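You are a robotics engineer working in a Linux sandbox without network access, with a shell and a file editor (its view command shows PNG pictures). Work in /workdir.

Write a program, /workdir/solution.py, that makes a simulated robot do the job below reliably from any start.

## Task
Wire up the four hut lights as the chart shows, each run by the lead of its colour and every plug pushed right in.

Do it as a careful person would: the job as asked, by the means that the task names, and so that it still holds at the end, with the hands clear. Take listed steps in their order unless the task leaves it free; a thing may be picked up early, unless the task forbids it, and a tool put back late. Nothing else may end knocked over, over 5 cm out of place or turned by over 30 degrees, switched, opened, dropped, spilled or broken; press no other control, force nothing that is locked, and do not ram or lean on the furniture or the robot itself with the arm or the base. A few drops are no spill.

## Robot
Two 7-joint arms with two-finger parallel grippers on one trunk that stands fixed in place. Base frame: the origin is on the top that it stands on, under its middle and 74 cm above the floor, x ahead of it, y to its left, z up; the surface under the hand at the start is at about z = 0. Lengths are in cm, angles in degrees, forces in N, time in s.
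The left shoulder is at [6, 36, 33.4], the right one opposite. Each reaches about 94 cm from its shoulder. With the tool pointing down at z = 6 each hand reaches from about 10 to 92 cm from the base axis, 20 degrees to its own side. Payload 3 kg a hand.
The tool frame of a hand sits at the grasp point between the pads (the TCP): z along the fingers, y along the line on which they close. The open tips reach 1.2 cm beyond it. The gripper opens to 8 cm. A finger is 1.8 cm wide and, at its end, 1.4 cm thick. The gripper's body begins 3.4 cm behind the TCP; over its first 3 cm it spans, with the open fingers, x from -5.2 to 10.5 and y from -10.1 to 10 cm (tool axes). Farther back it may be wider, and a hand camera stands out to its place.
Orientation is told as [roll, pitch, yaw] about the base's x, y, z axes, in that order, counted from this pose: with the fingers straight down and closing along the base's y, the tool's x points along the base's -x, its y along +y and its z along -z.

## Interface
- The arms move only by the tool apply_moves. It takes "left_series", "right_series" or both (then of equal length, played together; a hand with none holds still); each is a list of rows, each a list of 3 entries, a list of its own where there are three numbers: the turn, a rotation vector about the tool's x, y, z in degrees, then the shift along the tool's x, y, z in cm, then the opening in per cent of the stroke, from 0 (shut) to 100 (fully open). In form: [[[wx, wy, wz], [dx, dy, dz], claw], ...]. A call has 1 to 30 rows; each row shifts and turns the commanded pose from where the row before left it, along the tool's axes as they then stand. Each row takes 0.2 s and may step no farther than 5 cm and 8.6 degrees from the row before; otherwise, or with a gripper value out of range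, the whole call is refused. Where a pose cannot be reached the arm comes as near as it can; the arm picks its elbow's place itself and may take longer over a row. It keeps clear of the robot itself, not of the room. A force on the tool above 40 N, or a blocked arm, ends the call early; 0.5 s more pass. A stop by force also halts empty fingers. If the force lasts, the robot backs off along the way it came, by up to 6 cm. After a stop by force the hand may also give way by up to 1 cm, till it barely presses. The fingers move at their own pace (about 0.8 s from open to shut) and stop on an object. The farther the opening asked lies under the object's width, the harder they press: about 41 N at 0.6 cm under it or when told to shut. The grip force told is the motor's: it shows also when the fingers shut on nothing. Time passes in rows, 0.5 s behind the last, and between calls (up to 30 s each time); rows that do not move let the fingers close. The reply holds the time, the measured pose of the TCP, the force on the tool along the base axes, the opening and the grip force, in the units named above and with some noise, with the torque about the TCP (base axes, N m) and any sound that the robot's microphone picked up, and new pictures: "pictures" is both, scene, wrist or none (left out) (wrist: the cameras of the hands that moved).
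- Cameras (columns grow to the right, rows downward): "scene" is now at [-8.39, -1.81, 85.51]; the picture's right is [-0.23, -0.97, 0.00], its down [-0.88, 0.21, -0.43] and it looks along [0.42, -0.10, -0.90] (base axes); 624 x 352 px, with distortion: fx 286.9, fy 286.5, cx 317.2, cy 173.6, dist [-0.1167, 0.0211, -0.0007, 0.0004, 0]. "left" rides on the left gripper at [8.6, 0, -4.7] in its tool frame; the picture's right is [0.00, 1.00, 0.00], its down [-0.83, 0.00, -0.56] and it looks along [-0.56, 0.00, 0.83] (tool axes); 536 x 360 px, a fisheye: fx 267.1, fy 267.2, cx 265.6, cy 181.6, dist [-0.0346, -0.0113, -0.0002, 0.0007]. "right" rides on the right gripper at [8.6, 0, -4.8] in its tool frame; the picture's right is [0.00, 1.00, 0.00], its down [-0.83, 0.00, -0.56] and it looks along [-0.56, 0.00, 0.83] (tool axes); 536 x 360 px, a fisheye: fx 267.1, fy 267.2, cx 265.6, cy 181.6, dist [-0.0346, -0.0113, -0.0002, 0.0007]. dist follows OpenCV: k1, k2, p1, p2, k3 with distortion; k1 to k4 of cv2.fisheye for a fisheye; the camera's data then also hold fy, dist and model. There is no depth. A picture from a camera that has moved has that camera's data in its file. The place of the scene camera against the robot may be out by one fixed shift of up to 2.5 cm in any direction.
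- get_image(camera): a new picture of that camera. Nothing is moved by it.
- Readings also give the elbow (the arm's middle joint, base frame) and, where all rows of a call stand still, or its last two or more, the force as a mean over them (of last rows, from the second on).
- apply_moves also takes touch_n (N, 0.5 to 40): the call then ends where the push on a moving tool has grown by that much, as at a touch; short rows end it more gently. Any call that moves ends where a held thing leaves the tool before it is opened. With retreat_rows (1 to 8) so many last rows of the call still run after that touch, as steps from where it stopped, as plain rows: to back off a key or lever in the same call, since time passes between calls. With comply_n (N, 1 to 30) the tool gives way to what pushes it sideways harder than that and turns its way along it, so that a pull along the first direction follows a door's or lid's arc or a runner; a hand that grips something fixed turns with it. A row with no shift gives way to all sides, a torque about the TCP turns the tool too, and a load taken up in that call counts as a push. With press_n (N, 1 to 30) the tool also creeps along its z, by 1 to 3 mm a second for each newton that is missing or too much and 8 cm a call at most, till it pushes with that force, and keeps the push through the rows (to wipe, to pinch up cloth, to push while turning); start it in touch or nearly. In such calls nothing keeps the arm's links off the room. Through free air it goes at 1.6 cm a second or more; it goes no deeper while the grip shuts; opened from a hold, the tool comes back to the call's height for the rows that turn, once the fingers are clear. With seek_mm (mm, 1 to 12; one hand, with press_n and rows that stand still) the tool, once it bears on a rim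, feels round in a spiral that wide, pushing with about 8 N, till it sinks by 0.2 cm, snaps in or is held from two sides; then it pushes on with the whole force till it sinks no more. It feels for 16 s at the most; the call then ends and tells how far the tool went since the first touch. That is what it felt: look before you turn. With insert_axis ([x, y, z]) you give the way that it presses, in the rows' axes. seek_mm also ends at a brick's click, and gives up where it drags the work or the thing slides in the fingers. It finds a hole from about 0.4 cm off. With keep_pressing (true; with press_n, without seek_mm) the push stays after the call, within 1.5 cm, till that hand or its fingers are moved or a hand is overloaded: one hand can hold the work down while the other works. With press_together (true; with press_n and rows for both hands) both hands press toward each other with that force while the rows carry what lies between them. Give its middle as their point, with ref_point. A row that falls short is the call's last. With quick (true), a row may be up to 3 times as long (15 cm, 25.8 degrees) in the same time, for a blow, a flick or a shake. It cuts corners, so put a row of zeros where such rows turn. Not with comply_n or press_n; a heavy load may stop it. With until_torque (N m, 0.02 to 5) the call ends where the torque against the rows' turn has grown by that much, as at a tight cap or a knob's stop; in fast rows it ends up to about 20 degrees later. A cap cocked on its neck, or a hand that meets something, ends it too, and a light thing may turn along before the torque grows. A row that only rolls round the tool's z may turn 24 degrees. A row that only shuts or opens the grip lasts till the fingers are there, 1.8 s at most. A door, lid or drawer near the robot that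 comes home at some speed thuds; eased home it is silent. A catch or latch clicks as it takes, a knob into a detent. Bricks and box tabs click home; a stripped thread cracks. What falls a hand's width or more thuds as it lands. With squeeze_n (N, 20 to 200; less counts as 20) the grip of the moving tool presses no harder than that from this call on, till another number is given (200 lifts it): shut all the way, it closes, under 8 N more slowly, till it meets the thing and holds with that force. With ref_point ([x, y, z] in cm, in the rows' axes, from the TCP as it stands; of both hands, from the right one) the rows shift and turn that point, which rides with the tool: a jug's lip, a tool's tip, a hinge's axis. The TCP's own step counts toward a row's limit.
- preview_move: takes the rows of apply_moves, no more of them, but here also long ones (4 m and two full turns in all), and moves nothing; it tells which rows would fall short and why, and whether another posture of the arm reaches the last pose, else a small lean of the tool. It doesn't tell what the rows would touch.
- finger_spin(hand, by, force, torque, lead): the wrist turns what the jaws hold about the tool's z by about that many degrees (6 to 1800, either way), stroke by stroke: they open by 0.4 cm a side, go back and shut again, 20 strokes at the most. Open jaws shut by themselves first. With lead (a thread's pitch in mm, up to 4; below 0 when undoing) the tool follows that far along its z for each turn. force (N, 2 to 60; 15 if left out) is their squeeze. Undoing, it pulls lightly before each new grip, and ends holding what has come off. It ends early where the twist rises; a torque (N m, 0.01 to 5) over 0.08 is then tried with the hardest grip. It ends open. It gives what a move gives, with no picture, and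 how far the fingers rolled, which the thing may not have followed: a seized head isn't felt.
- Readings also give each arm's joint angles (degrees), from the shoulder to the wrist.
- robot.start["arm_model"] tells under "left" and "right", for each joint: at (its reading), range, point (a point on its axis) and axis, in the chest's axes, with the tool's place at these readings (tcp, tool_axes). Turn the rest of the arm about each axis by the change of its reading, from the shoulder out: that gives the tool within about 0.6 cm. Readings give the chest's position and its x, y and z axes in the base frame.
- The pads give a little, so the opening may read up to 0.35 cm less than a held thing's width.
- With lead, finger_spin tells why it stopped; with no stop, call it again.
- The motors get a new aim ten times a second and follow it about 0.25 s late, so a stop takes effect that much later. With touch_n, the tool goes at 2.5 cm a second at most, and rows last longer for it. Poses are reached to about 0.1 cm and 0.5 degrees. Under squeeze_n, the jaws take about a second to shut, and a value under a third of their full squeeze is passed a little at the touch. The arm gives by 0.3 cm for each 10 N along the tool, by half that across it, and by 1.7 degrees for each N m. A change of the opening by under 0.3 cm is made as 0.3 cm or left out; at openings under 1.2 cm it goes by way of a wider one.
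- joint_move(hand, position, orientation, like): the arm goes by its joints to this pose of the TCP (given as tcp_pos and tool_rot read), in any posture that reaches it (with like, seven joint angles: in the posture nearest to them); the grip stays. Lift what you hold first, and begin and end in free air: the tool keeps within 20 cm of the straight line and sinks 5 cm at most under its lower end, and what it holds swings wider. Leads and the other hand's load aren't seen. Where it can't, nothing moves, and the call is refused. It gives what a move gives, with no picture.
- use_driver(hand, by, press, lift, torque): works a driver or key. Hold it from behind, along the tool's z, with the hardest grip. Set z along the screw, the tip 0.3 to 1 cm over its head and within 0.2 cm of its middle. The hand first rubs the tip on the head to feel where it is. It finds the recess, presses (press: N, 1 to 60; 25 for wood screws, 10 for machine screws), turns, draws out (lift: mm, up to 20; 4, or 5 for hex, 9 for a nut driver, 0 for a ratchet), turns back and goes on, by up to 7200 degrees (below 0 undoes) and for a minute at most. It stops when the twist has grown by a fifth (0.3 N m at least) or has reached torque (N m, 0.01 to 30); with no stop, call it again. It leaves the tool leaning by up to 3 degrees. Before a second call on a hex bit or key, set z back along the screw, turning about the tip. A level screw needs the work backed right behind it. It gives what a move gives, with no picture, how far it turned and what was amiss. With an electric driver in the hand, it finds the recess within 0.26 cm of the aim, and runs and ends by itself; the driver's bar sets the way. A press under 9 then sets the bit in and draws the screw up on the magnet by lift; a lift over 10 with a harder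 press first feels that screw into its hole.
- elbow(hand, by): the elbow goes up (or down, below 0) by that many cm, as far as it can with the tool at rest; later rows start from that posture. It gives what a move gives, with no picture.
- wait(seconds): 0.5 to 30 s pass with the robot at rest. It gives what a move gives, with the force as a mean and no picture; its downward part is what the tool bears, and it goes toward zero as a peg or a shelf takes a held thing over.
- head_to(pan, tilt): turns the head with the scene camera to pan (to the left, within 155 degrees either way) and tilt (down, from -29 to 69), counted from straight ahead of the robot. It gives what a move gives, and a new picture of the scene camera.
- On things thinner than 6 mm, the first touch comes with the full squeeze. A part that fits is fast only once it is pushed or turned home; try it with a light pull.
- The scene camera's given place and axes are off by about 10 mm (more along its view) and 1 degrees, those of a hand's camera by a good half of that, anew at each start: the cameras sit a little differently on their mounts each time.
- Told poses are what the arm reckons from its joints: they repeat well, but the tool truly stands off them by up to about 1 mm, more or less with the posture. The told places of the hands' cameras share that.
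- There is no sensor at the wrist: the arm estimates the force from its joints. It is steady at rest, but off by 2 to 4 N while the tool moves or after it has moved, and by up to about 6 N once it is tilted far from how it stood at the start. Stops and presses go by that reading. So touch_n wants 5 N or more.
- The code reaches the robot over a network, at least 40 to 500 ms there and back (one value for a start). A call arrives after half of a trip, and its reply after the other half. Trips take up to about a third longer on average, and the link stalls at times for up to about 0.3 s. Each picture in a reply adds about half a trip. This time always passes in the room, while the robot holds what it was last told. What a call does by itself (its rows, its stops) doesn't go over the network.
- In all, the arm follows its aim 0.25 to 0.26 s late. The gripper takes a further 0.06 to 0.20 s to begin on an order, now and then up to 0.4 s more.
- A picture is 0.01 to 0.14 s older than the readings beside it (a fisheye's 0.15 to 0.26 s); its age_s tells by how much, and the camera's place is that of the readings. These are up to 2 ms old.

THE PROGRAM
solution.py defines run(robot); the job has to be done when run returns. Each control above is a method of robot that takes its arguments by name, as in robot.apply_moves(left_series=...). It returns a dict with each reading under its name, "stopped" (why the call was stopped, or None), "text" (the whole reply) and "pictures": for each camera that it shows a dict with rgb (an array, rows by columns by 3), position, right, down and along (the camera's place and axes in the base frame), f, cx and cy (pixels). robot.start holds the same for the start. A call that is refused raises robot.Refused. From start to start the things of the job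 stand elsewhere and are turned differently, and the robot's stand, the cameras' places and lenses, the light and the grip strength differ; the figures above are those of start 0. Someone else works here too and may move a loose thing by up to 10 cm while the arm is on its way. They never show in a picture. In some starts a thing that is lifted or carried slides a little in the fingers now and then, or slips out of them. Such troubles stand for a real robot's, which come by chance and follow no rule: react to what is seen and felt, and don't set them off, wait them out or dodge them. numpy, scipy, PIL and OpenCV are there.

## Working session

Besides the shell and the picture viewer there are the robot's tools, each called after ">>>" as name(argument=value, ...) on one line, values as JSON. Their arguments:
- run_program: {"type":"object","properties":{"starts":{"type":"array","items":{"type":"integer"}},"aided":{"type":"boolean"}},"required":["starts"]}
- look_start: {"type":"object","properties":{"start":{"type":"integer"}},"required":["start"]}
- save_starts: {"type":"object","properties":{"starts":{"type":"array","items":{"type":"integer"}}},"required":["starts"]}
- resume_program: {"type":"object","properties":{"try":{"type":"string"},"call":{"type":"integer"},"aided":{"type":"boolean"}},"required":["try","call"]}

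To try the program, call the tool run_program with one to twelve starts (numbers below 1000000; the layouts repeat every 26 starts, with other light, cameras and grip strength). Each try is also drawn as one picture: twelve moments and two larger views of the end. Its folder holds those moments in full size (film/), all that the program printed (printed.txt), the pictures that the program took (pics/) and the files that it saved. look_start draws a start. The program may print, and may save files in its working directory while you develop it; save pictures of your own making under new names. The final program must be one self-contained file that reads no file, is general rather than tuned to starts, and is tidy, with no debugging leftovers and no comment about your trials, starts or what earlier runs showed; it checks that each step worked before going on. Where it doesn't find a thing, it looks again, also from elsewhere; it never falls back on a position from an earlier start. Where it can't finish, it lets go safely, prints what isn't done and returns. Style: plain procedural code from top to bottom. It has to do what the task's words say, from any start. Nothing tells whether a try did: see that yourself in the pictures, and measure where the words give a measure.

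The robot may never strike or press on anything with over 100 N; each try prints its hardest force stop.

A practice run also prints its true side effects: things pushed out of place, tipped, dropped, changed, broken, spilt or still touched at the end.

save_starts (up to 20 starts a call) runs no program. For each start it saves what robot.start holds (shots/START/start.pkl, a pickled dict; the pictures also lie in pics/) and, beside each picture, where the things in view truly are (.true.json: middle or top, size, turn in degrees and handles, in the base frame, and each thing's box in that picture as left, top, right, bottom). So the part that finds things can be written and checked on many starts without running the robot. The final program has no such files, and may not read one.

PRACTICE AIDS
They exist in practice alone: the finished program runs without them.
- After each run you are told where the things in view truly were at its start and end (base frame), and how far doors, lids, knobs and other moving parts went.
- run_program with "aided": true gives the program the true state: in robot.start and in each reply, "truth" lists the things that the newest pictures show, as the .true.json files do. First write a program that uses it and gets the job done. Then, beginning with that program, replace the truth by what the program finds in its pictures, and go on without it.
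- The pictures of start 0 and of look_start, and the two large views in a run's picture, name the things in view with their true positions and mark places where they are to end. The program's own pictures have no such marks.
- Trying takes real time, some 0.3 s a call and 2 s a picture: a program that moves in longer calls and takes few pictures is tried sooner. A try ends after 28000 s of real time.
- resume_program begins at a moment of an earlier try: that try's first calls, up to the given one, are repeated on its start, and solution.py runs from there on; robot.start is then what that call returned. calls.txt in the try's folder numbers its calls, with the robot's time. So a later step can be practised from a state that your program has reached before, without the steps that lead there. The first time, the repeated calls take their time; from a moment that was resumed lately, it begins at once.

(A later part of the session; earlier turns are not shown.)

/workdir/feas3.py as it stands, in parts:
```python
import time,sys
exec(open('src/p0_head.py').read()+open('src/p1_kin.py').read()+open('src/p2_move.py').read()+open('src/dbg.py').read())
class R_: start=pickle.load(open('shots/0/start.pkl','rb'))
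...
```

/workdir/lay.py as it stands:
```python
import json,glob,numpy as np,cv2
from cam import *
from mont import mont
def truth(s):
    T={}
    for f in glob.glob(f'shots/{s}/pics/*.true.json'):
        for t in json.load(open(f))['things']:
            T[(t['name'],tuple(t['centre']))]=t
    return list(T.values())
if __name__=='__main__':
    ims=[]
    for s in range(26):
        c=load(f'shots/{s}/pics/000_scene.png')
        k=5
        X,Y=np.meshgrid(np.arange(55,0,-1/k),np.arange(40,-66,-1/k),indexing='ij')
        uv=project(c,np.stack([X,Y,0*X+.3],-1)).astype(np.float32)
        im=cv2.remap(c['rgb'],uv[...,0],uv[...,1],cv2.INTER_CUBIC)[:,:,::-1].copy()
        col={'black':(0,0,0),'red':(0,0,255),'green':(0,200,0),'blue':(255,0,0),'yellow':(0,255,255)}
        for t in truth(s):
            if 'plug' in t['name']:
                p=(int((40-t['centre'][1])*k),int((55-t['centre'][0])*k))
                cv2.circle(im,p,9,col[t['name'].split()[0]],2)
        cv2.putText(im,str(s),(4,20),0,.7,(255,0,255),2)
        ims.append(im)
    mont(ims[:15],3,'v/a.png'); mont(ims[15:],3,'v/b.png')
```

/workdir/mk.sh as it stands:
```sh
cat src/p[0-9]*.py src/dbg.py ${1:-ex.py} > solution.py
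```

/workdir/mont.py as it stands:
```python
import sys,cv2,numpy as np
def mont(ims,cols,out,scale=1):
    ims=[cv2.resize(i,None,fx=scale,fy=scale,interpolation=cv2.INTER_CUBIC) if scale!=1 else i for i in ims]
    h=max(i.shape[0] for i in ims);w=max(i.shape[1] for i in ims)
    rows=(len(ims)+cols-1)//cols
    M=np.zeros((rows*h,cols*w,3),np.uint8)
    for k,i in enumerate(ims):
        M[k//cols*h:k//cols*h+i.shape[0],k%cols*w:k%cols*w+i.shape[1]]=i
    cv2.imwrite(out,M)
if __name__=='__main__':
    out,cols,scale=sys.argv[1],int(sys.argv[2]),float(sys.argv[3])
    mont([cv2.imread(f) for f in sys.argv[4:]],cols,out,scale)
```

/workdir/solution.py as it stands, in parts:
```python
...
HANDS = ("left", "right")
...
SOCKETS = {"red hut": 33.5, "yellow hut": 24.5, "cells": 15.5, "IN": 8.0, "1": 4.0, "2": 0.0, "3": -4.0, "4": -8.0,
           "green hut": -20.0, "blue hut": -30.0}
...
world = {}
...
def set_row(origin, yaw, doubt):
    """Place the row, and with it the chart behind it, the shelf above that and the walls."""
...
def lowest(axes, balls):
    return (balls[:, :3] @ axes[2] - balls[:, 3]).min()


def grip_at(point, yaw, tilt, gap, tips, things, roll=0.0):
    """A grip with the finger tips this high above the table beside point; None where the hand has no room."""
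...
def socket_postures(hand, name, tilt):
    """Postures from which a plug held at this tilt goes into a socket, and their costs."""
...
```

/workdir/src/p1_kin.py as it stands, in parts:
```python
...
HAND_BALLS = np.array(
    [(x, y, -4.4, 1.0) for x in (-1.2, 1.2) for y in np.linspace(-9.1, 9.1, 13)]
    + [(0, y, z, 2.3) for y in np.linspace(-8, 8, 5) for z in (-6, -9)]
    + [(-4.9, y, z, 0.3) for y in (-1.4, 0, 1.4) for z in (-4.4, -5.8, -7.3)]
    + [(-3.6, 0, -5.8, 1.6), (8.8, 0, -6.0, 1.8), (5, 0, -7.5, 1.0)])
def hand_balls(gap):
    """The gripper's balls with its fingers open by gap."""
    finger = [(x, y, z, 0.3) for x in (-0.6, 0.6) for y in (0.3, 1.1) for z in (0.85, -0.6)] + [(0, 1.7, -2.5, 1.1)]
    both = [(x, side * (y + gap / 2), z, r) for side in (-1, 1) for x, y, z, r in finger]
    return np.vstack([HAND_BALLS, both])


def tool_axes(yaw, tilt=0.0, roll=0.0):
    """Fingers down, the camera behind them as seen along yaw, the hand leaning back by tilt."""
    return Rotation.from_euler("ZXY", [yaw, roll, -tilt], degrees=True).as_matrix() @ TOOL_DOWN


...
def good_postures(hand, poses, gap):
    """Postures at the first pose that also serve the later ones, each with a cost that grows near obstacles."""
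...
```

```bash
cd /workdir && python - <<'E'
s=open('src/p1_kin.py').read()
s=s.replace('''    finger = [(x, y, z, 0.3) for x in (-0.6, 0.6) for y in (0.3, 1.1) for z in (0.85, -0.6)] + [(0, 1.7, -2.5, 1.1)]''','''    finger = [(x, y, z, 0.1) for x in (-0.8, 0.8) for y in (0.1, 1.3) for z in (1.1, -0.6)] + [(0, 1.7, -2.5, 1.1)]''')
open('src/p1_kin.py','w').write(s)
E
sh mk.sh; cat > pm.py <<'E'
import sys
exec(open('/workdir/solution.py').read())
world.update({"refused":{h:np.full((1,7),999.) for h in HANDS},"socket postures":{},"seated":set(),"failures":[],"reading":{"t":0}})
set_row(np.array([39.5,-13.55,0]),0,0)
print('lowest',[(t,round(-lowest(tool_axes(0,t),hand_balls(2.4)[len(HAND_BALLS):]),2),round(1.2*np.cos(np.radians(t))+.9*abs(np.sin(np.radians(t))),2)) for t in (0,12,20,30)])
if sys.argv[1]=='s':
  for name in SOCKETS:
    print(name,[(h[0],t,round(socket_postures(h,name,t)[1].min(),1)) for h in HANDS for t in (12,20,25,30) if len(socket_postures(h,name,t)[1])])
  sys.exit()
for pyaw in map(int,sys.argv[1:]):
  ys=np.arange(-10,60,8) if pyaw>0 else np.arange(-55,20,8)
  print('yaw',pyaw,'   '.join('%12d'%y for y in ys))
  for x in (33,31,29,26,22,19,16,13):
    row=[]
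    for y in ys:
        out=''
        for h in HANDS:
            best=(9,'')
            for off,gap in ((0,2.4),(20,3.3),(-20,3.3),(40,4.6),(-40,4.6)):
                for tilt in (12,30):
                    if abs(off)/100>=best[0]: continue
                    g=grip_at(np.array([x,y,.7]),pyaw+off,tilt,gap,.15,[])
                    if g:
                        p,c=good_postures(h,g['poses'],gap)
                        if len(p): best=min(best,(c.min()+abs(off)/100,'%d'%(off*np.sign(pyaw)/20)))
            out+='%s%.1f/%-2s '%(h[0],*best) if best[0]<9 else '   -    '
        row.append(out[:-1])
    print('%5d '%x,'|'.join(row))
E
OMP_NUM_THREADS=1 python pm.py s; (OMP_NUM_THREADS=1 python pm.py 90 130 > /tmp/a.txt & OMP_NUM_THREADS=1 python pm.py -90 -130 > /tmp/b.txt; wait); cat /tmp/a.txt /tmp/b.txt | grep -v lowest
```

```text
lowest [(0, np.float64(1.2), np.float64(1.2)), (12, np.float64(1.34), np.float64(1.36)), (20, np.float64(1.41), np.float64(1.44)), (30, np.float64(1.45), np.float64(1.49))]
red hut [('l', 30, np.float64(0.2)), ('r', 30, np.float64(0.5))]
yellow hut [('l', 30, np.float64(0.3)), ('r', 30, np.float64(0.5))]
cells [('l', 12, np.float64(0.5)), ('l', 20, np.float64(0.4)), ('l', 25, np.float64(0.5)), ('l', 30, np.float64(0.4)), ('r', 12, np.float64(0.4)), ('r', 20, np.float64(0.5)), ('r', 25, np.float64(0.5)), ('r', 30, np.float64(0.5))]
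IN [('l', 12, np.float64(0.1)), ('l', 20, np.float64(0.2)), ('l', 25, np.float64(0.3)), ('l', 30, np.float64(0.5)), ('r', 12, np.float64(0.3)), ('r', 20, np.float64(0.4)), ('r', 25, np.float64(0.5)), ('r', 30, np.float64(0.2))]
1 [('l', 12, np.float64(0.0)), ('l', 20, np.float64(0.1)), ('l', 25, np.float64(0.2)), ('l', 30, np.float64(0.4)), ('r', 12, np.float64(0.3)), ('r', 20, np.float64(0.5)), ('r', 25, np.float64(0.4)), ('r', 30, np.float64(0.2))]
2 [('l', 12, np.float64(0.1)), ('l', 20, np.float64(0.1)), ('l', 25, np.float64(0.1)), ('l', 30, np.float64(0.4)), ('r', 12, np.float64(0.3)), ('r', 20, np.float64(0.5)), ('r', 25, np.float64(0.3)), ('r', 30, np.float64(0.2))]
3 [('l', 12, np.float64(0.1)), ('l', 20, np.float64(0.1)), ('l', 25, np.float64(0.1)), ('l', 30, np.float64(0.4)), ('r', 12, np.float64(0.4)), ('r', 20, np.float64(0.5)), ('r', 25, np.float64(0.3)), ('r', 30, np.float64(0.1))]
4 [('l', 12, np.float64(0.3)), ('l', 20, np.float64(0.2)), ('l', 25, np.float64(0.2)), ('l', 30, np.float64(0.4)), ('r', 12, np.float64(0.6)), ('r', 20, np.float64(0.5)), ('r', 25, np.float64(0.3)), ('r', 30, np.float64(0.1))]
green hut [('l', 30, np.float64(0.6)), ('r', 30, np.float64(0.8))]
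blue hut [('l', 30, np.float64(1.2)), ('r', 30, np.float64(0.8))]
yaw 90          -10             -2              6             14             22             30             38             46             54
   33     -       -   |l0.5/1  r0.5/1 |l0.6/-2 r0.6/-2|   -       -   |   -       -   |l1.0/1  r0.8/1 |l0.6/0  r0.3/0 |l0.5/0  r0.6/0 |l0.4/-1    -   
   31  l0.8/-2 r0.8/-2|l0.3/1  r0.4/1 |l0.3/-1 r0.4/-1|l0.6/-2 r0.6/-2|l0.8/-2 r0.6/-2|l1.3/1  r0.7/1 |l0.7/1  r0.3/0 |l0.8/1  r0.6/0 |l0.4/0     -   
   29  l0.1/0  r0.2/0 |l0.1/0  r0.2/0 |l0.2/0  r0.2/0 |l0.4/-1 r0.4/-1|l0.5/-1 r0.5/-1|l1.2/0  r0.6/2 |l0.9/2  r0.5/0 |l0.9/0  r0.6/0 |l0.6/0     -   
   26  l0.1/0  r0.2/0 |l0.1/0  r0.1/0 |l0.1/0  r0.1/0 |l0.2/0  r0.2/0 |l0.3/0  r0.2/0 |l1.1/1  r0.5/2 |l1.1/2  r0.7/2 |l1.1/0  r1.1/2 |l0.7/0     -   
   22  l0.1/0  r0.4/0 |l0.3/0  r0.3/0 |l0.4/0  r0.4/1 |l0.2/0  r0.1/0 |l0.4/0  r0.2/0 |l1.3/2  r0.7/2 |l2.3/2     -   |   -       -   |l1.1/1     -   
   19  l0.2/0  r0.6/0 |l0.5/1  r0.5/1 |l0.7/2  r0.7/2 |l0.5/0  r0.1/0 |l0.6/0  r0.2/0 |l1.9/2  r1.2/2 |   -       -   |   -       -   |l1.5/1     -   
   16  l0.4/1  r0.7/0 |l0.6/2  r0.6/2 |   -       -   |l1.0/2  r0.2/0 |l0.8/0  r0.2/0 |   -       -   |   -       -   |   -       -   |l2.1/2     -   
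   13  l0.6/2  r1.0/0 |l1.2/2  r1.2/2 |   -       -   |l1.6/0  r0.6/0 |l1.1/0  r0.4/0 |   -       -   |   -       -   |   -       -   |   -       -   
yaw 130          -10             -2              6             14             22             30             38             46             54
   33     -       -   |l0.5/-1 r0.5/-1|   -       -   |   -       -   |   -       -   |l1.0/-1 r0.8/-1|l0.8/0  r0.4/0 |l0.7/1  r1.0/-2|l0.6/2     -   
   31     -       -   |l0.3/-1 r0.4/-1|   -       -   |   -       -   |   -       -   |l1.2/2  r0.7/-1|l0.6/0  r0.3/0 |l0.6/0  r0.8/-1|l0.6/2     -   
   29  l0.1/0  r0.1/0 |l0.1/0  r0.1/0 |l0.6/-2 r0.6/-2|l0.9/0  r0.9/0 |l1.2/0  r0.9/0 |l1.0/0  r0.2/0 |l0.5/0  r0.3/0 |l0.5/0  r0.8/-1|l0.4/0     -   
   26  l0.0/0  r0.2/0 |l0.1/0  r0.1/0 |l0.3/0  r0.3/0 |l0.3/0  r0.2/0 |l0.7/-2 r0.2/0 |l0.7/0  r0.1/0 |l0.6/1  r0.3/0 |l0.6/1  r0.7/0 |l0.4/0     -   
   22  l0.0/0  r0.2/0 |l0.1/0  r0.1/0 |l0.2/0  r0.2/0 |l0.2/0  r0.1/0 |l0.3/0  r0.1/0 |l0.8/0  r0.3/0 |l1.2/2  r0.7/1 |l1.1/2     -   |l0.6/2     -   
   19  l0.0/0  r0.4/1 |l0.1/0  r0.1/0 |l0.3/1  r0.3/1 |l0.2/0  r0.2/0 |l0.5/0  r0.2/0 |l1.3/1  r0.7/1 |l2.2/2     -   |l1.6/2     -   |l0.9/2     -   
   16  l0.1/0  r0.5/2 |l0.2/0  r0.2/0 |l0.5/1  r0.5/1 |l0.5/1  r0.4/1 |l0.8/0  r0.3/0 |   -       -   |   -       -   |   -       -   |l1.4/2     -   
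   13  l0.2/0  r0.7/2 |l0.8/0  r0.8/0 |l0.8/2  r0.8/2 |l1.0/1  r0.7/2 |l1.0/0  r0.6/0 |   -       -   |   -       -   |   -       -   |l2.3/2     -   
yaw -90          -55            -47            -39            -31            -23            -15             -7              1              9             17
   33     -       -   |   -       -   |   -       -   |   -       -   |   -       -   |   -       -   |l0.6/-2 r0.5/-2|l0.8/1  r0.8/1 |   -       -   |   -       -   
   31     -    r1.2/-1|   -    r1.3/-2|l0.9/-2 r1.5/-2|l0.5/-1 r1.3/-2|l0.5/-2 r1.0/-2|l0.5/-2 r0.7/-2|l0.5/-2 r0.4/-1|l0.7/1  r0.6/-2|l0.9/-2 r1.0/-2|l1.1/-2 r1.2/-2
   29     -       -   |l1.1/-1 r1.2/-1|l0.7/-2 r1.5/-1|l0.7/-1 r0.9/0 |l0.1/0  r0.3/0 |l0.2/0  r0.2/0 |l0.2/0  r0.1/0 |l0.5/1  r0.5/0 |l0.5/-1 r0.6/-1|l0.9/-1 r0.6/-1
   26     -    r1.3/0 |l1.5/1  r1.1/0 |l1.1/2  r1.9/2 |l0.7/2  r1.3/1 |l0.1/0  r0.3/0 |l0.1/0  r0.1/0 |l0.1/0  r0.1/0 |l0.3/0  r0.2/0 |l0.3/0  r0.2/0 |l0.8/0  r0.2/0 
   22     -    r2.0/1 |   -    r3.1/2 |   -       -   |l0.8/2  r1.7/2 |l0.2/0  r0.6/0 |l0.0/0  r0.2/0 |l0.4/0  r0.4/0 |l0.3/0  r0.3/0 |l0.4/0  r0.1/0 |l1.0/0  r0.5/1 
   19     -    r1.8/1 |   -       -   |   -       -   |   -    r2.7/2 |l0.2/0  r1.0/1 |l0.1/0  r0.4/0 |l0.7/-1 r0.7/2 |l0.6/1  r0.5/2 |l0.7/0  r0.3/0 |l1.3/1  r0.9/2 
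   16     -       -   |   -       -   |   -       -   |   -       -   |l0.3/0  r1.3/0 |l0.1/0  r0.8/0 |   -       -   |l0.6/2  r0.6/2 |l0.8/0  r0.5/2 |l1.7/2     -   
   13     -       -   |   -       -   |   -       -   |   -       -   |l0.6/0  r1.7/0 |l0.5/0  r1.9/0 |   -       -   |l1.3/2  r1.2/2 |l1.1/1  r0.6/2 |   -       -   
yaw -130          -55            -47            -39            -31            -23            -15             -7              1              9             17
   33     -       -   |   -       -   |   -       -   |   -       -   |   -       -   |   -       -   |   -       -   |l0.8/-1 r0.8/-1|   -       -   |   -       -   
   31     -       -   |   -       -   |   -       -   |   -       -   |   -       -   |   -       -   |   -       -   |l0.7/-1 r0.7/-1|   -       -   |   -       -   
   29     -       -   |l1.7/-2 r1.4/0 |l1.0/0  r2.0/0 |l0.8/1  r1.3/-2|l0.3/0  r0.4/0 |l0.1/0  r0.2/0 |l0.1/0  r0.1/0 |l0.1/0  r0.1/0 |l0.9/0  r0.9/0 |l1.0/0  r0.9/0 
   26     -    r1.7/-2|l1.5/-1 r1.5/-2|l0.5/1  r1.5/0 |l0.3/0  r1.3/-1|l0.1/0  r0.3/0 |l0.1/0  r0.2/0 |l0.1/0  r0.1/0 |l0.1/0  r0.1/0 |l0.3/0  r0.2/0 |l0.9/0  r0.3/0 
   22     -    r2.0/-1|   -    r1.5/2 |l0.8/1  r1.8/1 |l0.4/0  r1.3/0 |l0.1/0  r0.3/0 |l0.0/0  r0.1/0 |l0.1/0  r0.1/0 |l0.1/0  r0.1/0 |l0.5/1  r0.1/0 |l0.7/2  r0.2/0 
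   19     -    r1.8/-1|   -    r1.9/2 |   -       -   |l0.9/1  r2.3/0 |l0.1/0  r0.6/0 |l0.1/0  r0.2/0 |l0.3/1  r0.3/1 |l0.2/0  r0.1/0 |l0.5/1  r0.1/0 |l0.9/2  r0.5/0 
   16     -       -   |   -       -   |   -       -   |   -       -   |l0.3/0  r1.3/0 |l0.4/0  r0.4/0 |l0.5/2  r0.5/2 |l0.2/0  r0.2/0 |l0.6/2  r0.1/0 |l1.3/0  r0.8/2 
   13     -       -   |   -       -   |   -       -   |   -       -   |l0.6/0  r1.7/0 |l0.6/1  r0.8/1 |l0.7/2  r0.7/2 |l0.9/0  r0.8/0 |l0.7/2  r0.2/0 |l1.8/2  r1.3/2 
```

```bash
cd /workdir && python - <<'E'
from lay import *
for s in range(26):
    T=truth(s)
    c=[t for t in T if 'chart' in t['name']]
    if c:
        c=c[0];face=35.5 if s in(9,25) else 39.5;y0=-13.55+(5 if s in(8,19,25) else -5 if s in (14,21) else 0)
        turn=[v for k,v in c.items() if 'turn' in k or 'yaw' in k][0]
        a=np.radians(turn+90 if turn<0 else turn-90)
        f=[c['centre'][0]-9.65/np.cos(a)-(y0+al-c['centre'][1])*np.tan(a)-face for al in (19,-17)]
        print(s,np.round(f,1),end='; ')
print(c)
E
```

```text
0 [ 9.9 13.1]; 1 [ 9.4 13.1]; 2 [10.5 10.5]; 3 [ 9.5 10.8]; 4 [9.9 9.3]; 5 [11.6 10.3]; 6 [12.5 11.3]; 7 [10.6 13.2]; 8 [10.9 12.1]; 9 [ 8.4 10.3]; 10 [12.4 13.7]; 11 [9.6 8.4]; 12 [13.2 13.2]; 13 [10.1  8.2]; 14 [13.1 13.1]; 15 [13.6 12.4]; 16 [11.5 13.4]; 17 [10.6 12.5]; 18 [14.4 10.6]; 19 [14.1  9.7]; 20 [13.9 13.2]; 21 [11.2 11.8]; 22 [13.2 12.6]; 23 [10.2 12.8]; 24 [ 9.4 12. ]; 25 [ 9.6 10.8]; {'name': 'wiring chart', 'centre': [55.2, -3.4, 13.3], 'size': [42.0, 19.3, 26.5], 'yaw': -88.0, 'tilt': 0, 'foot_top_z': [0.0, 26.5], 'box': [-3, 43, 478, 275]}
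```

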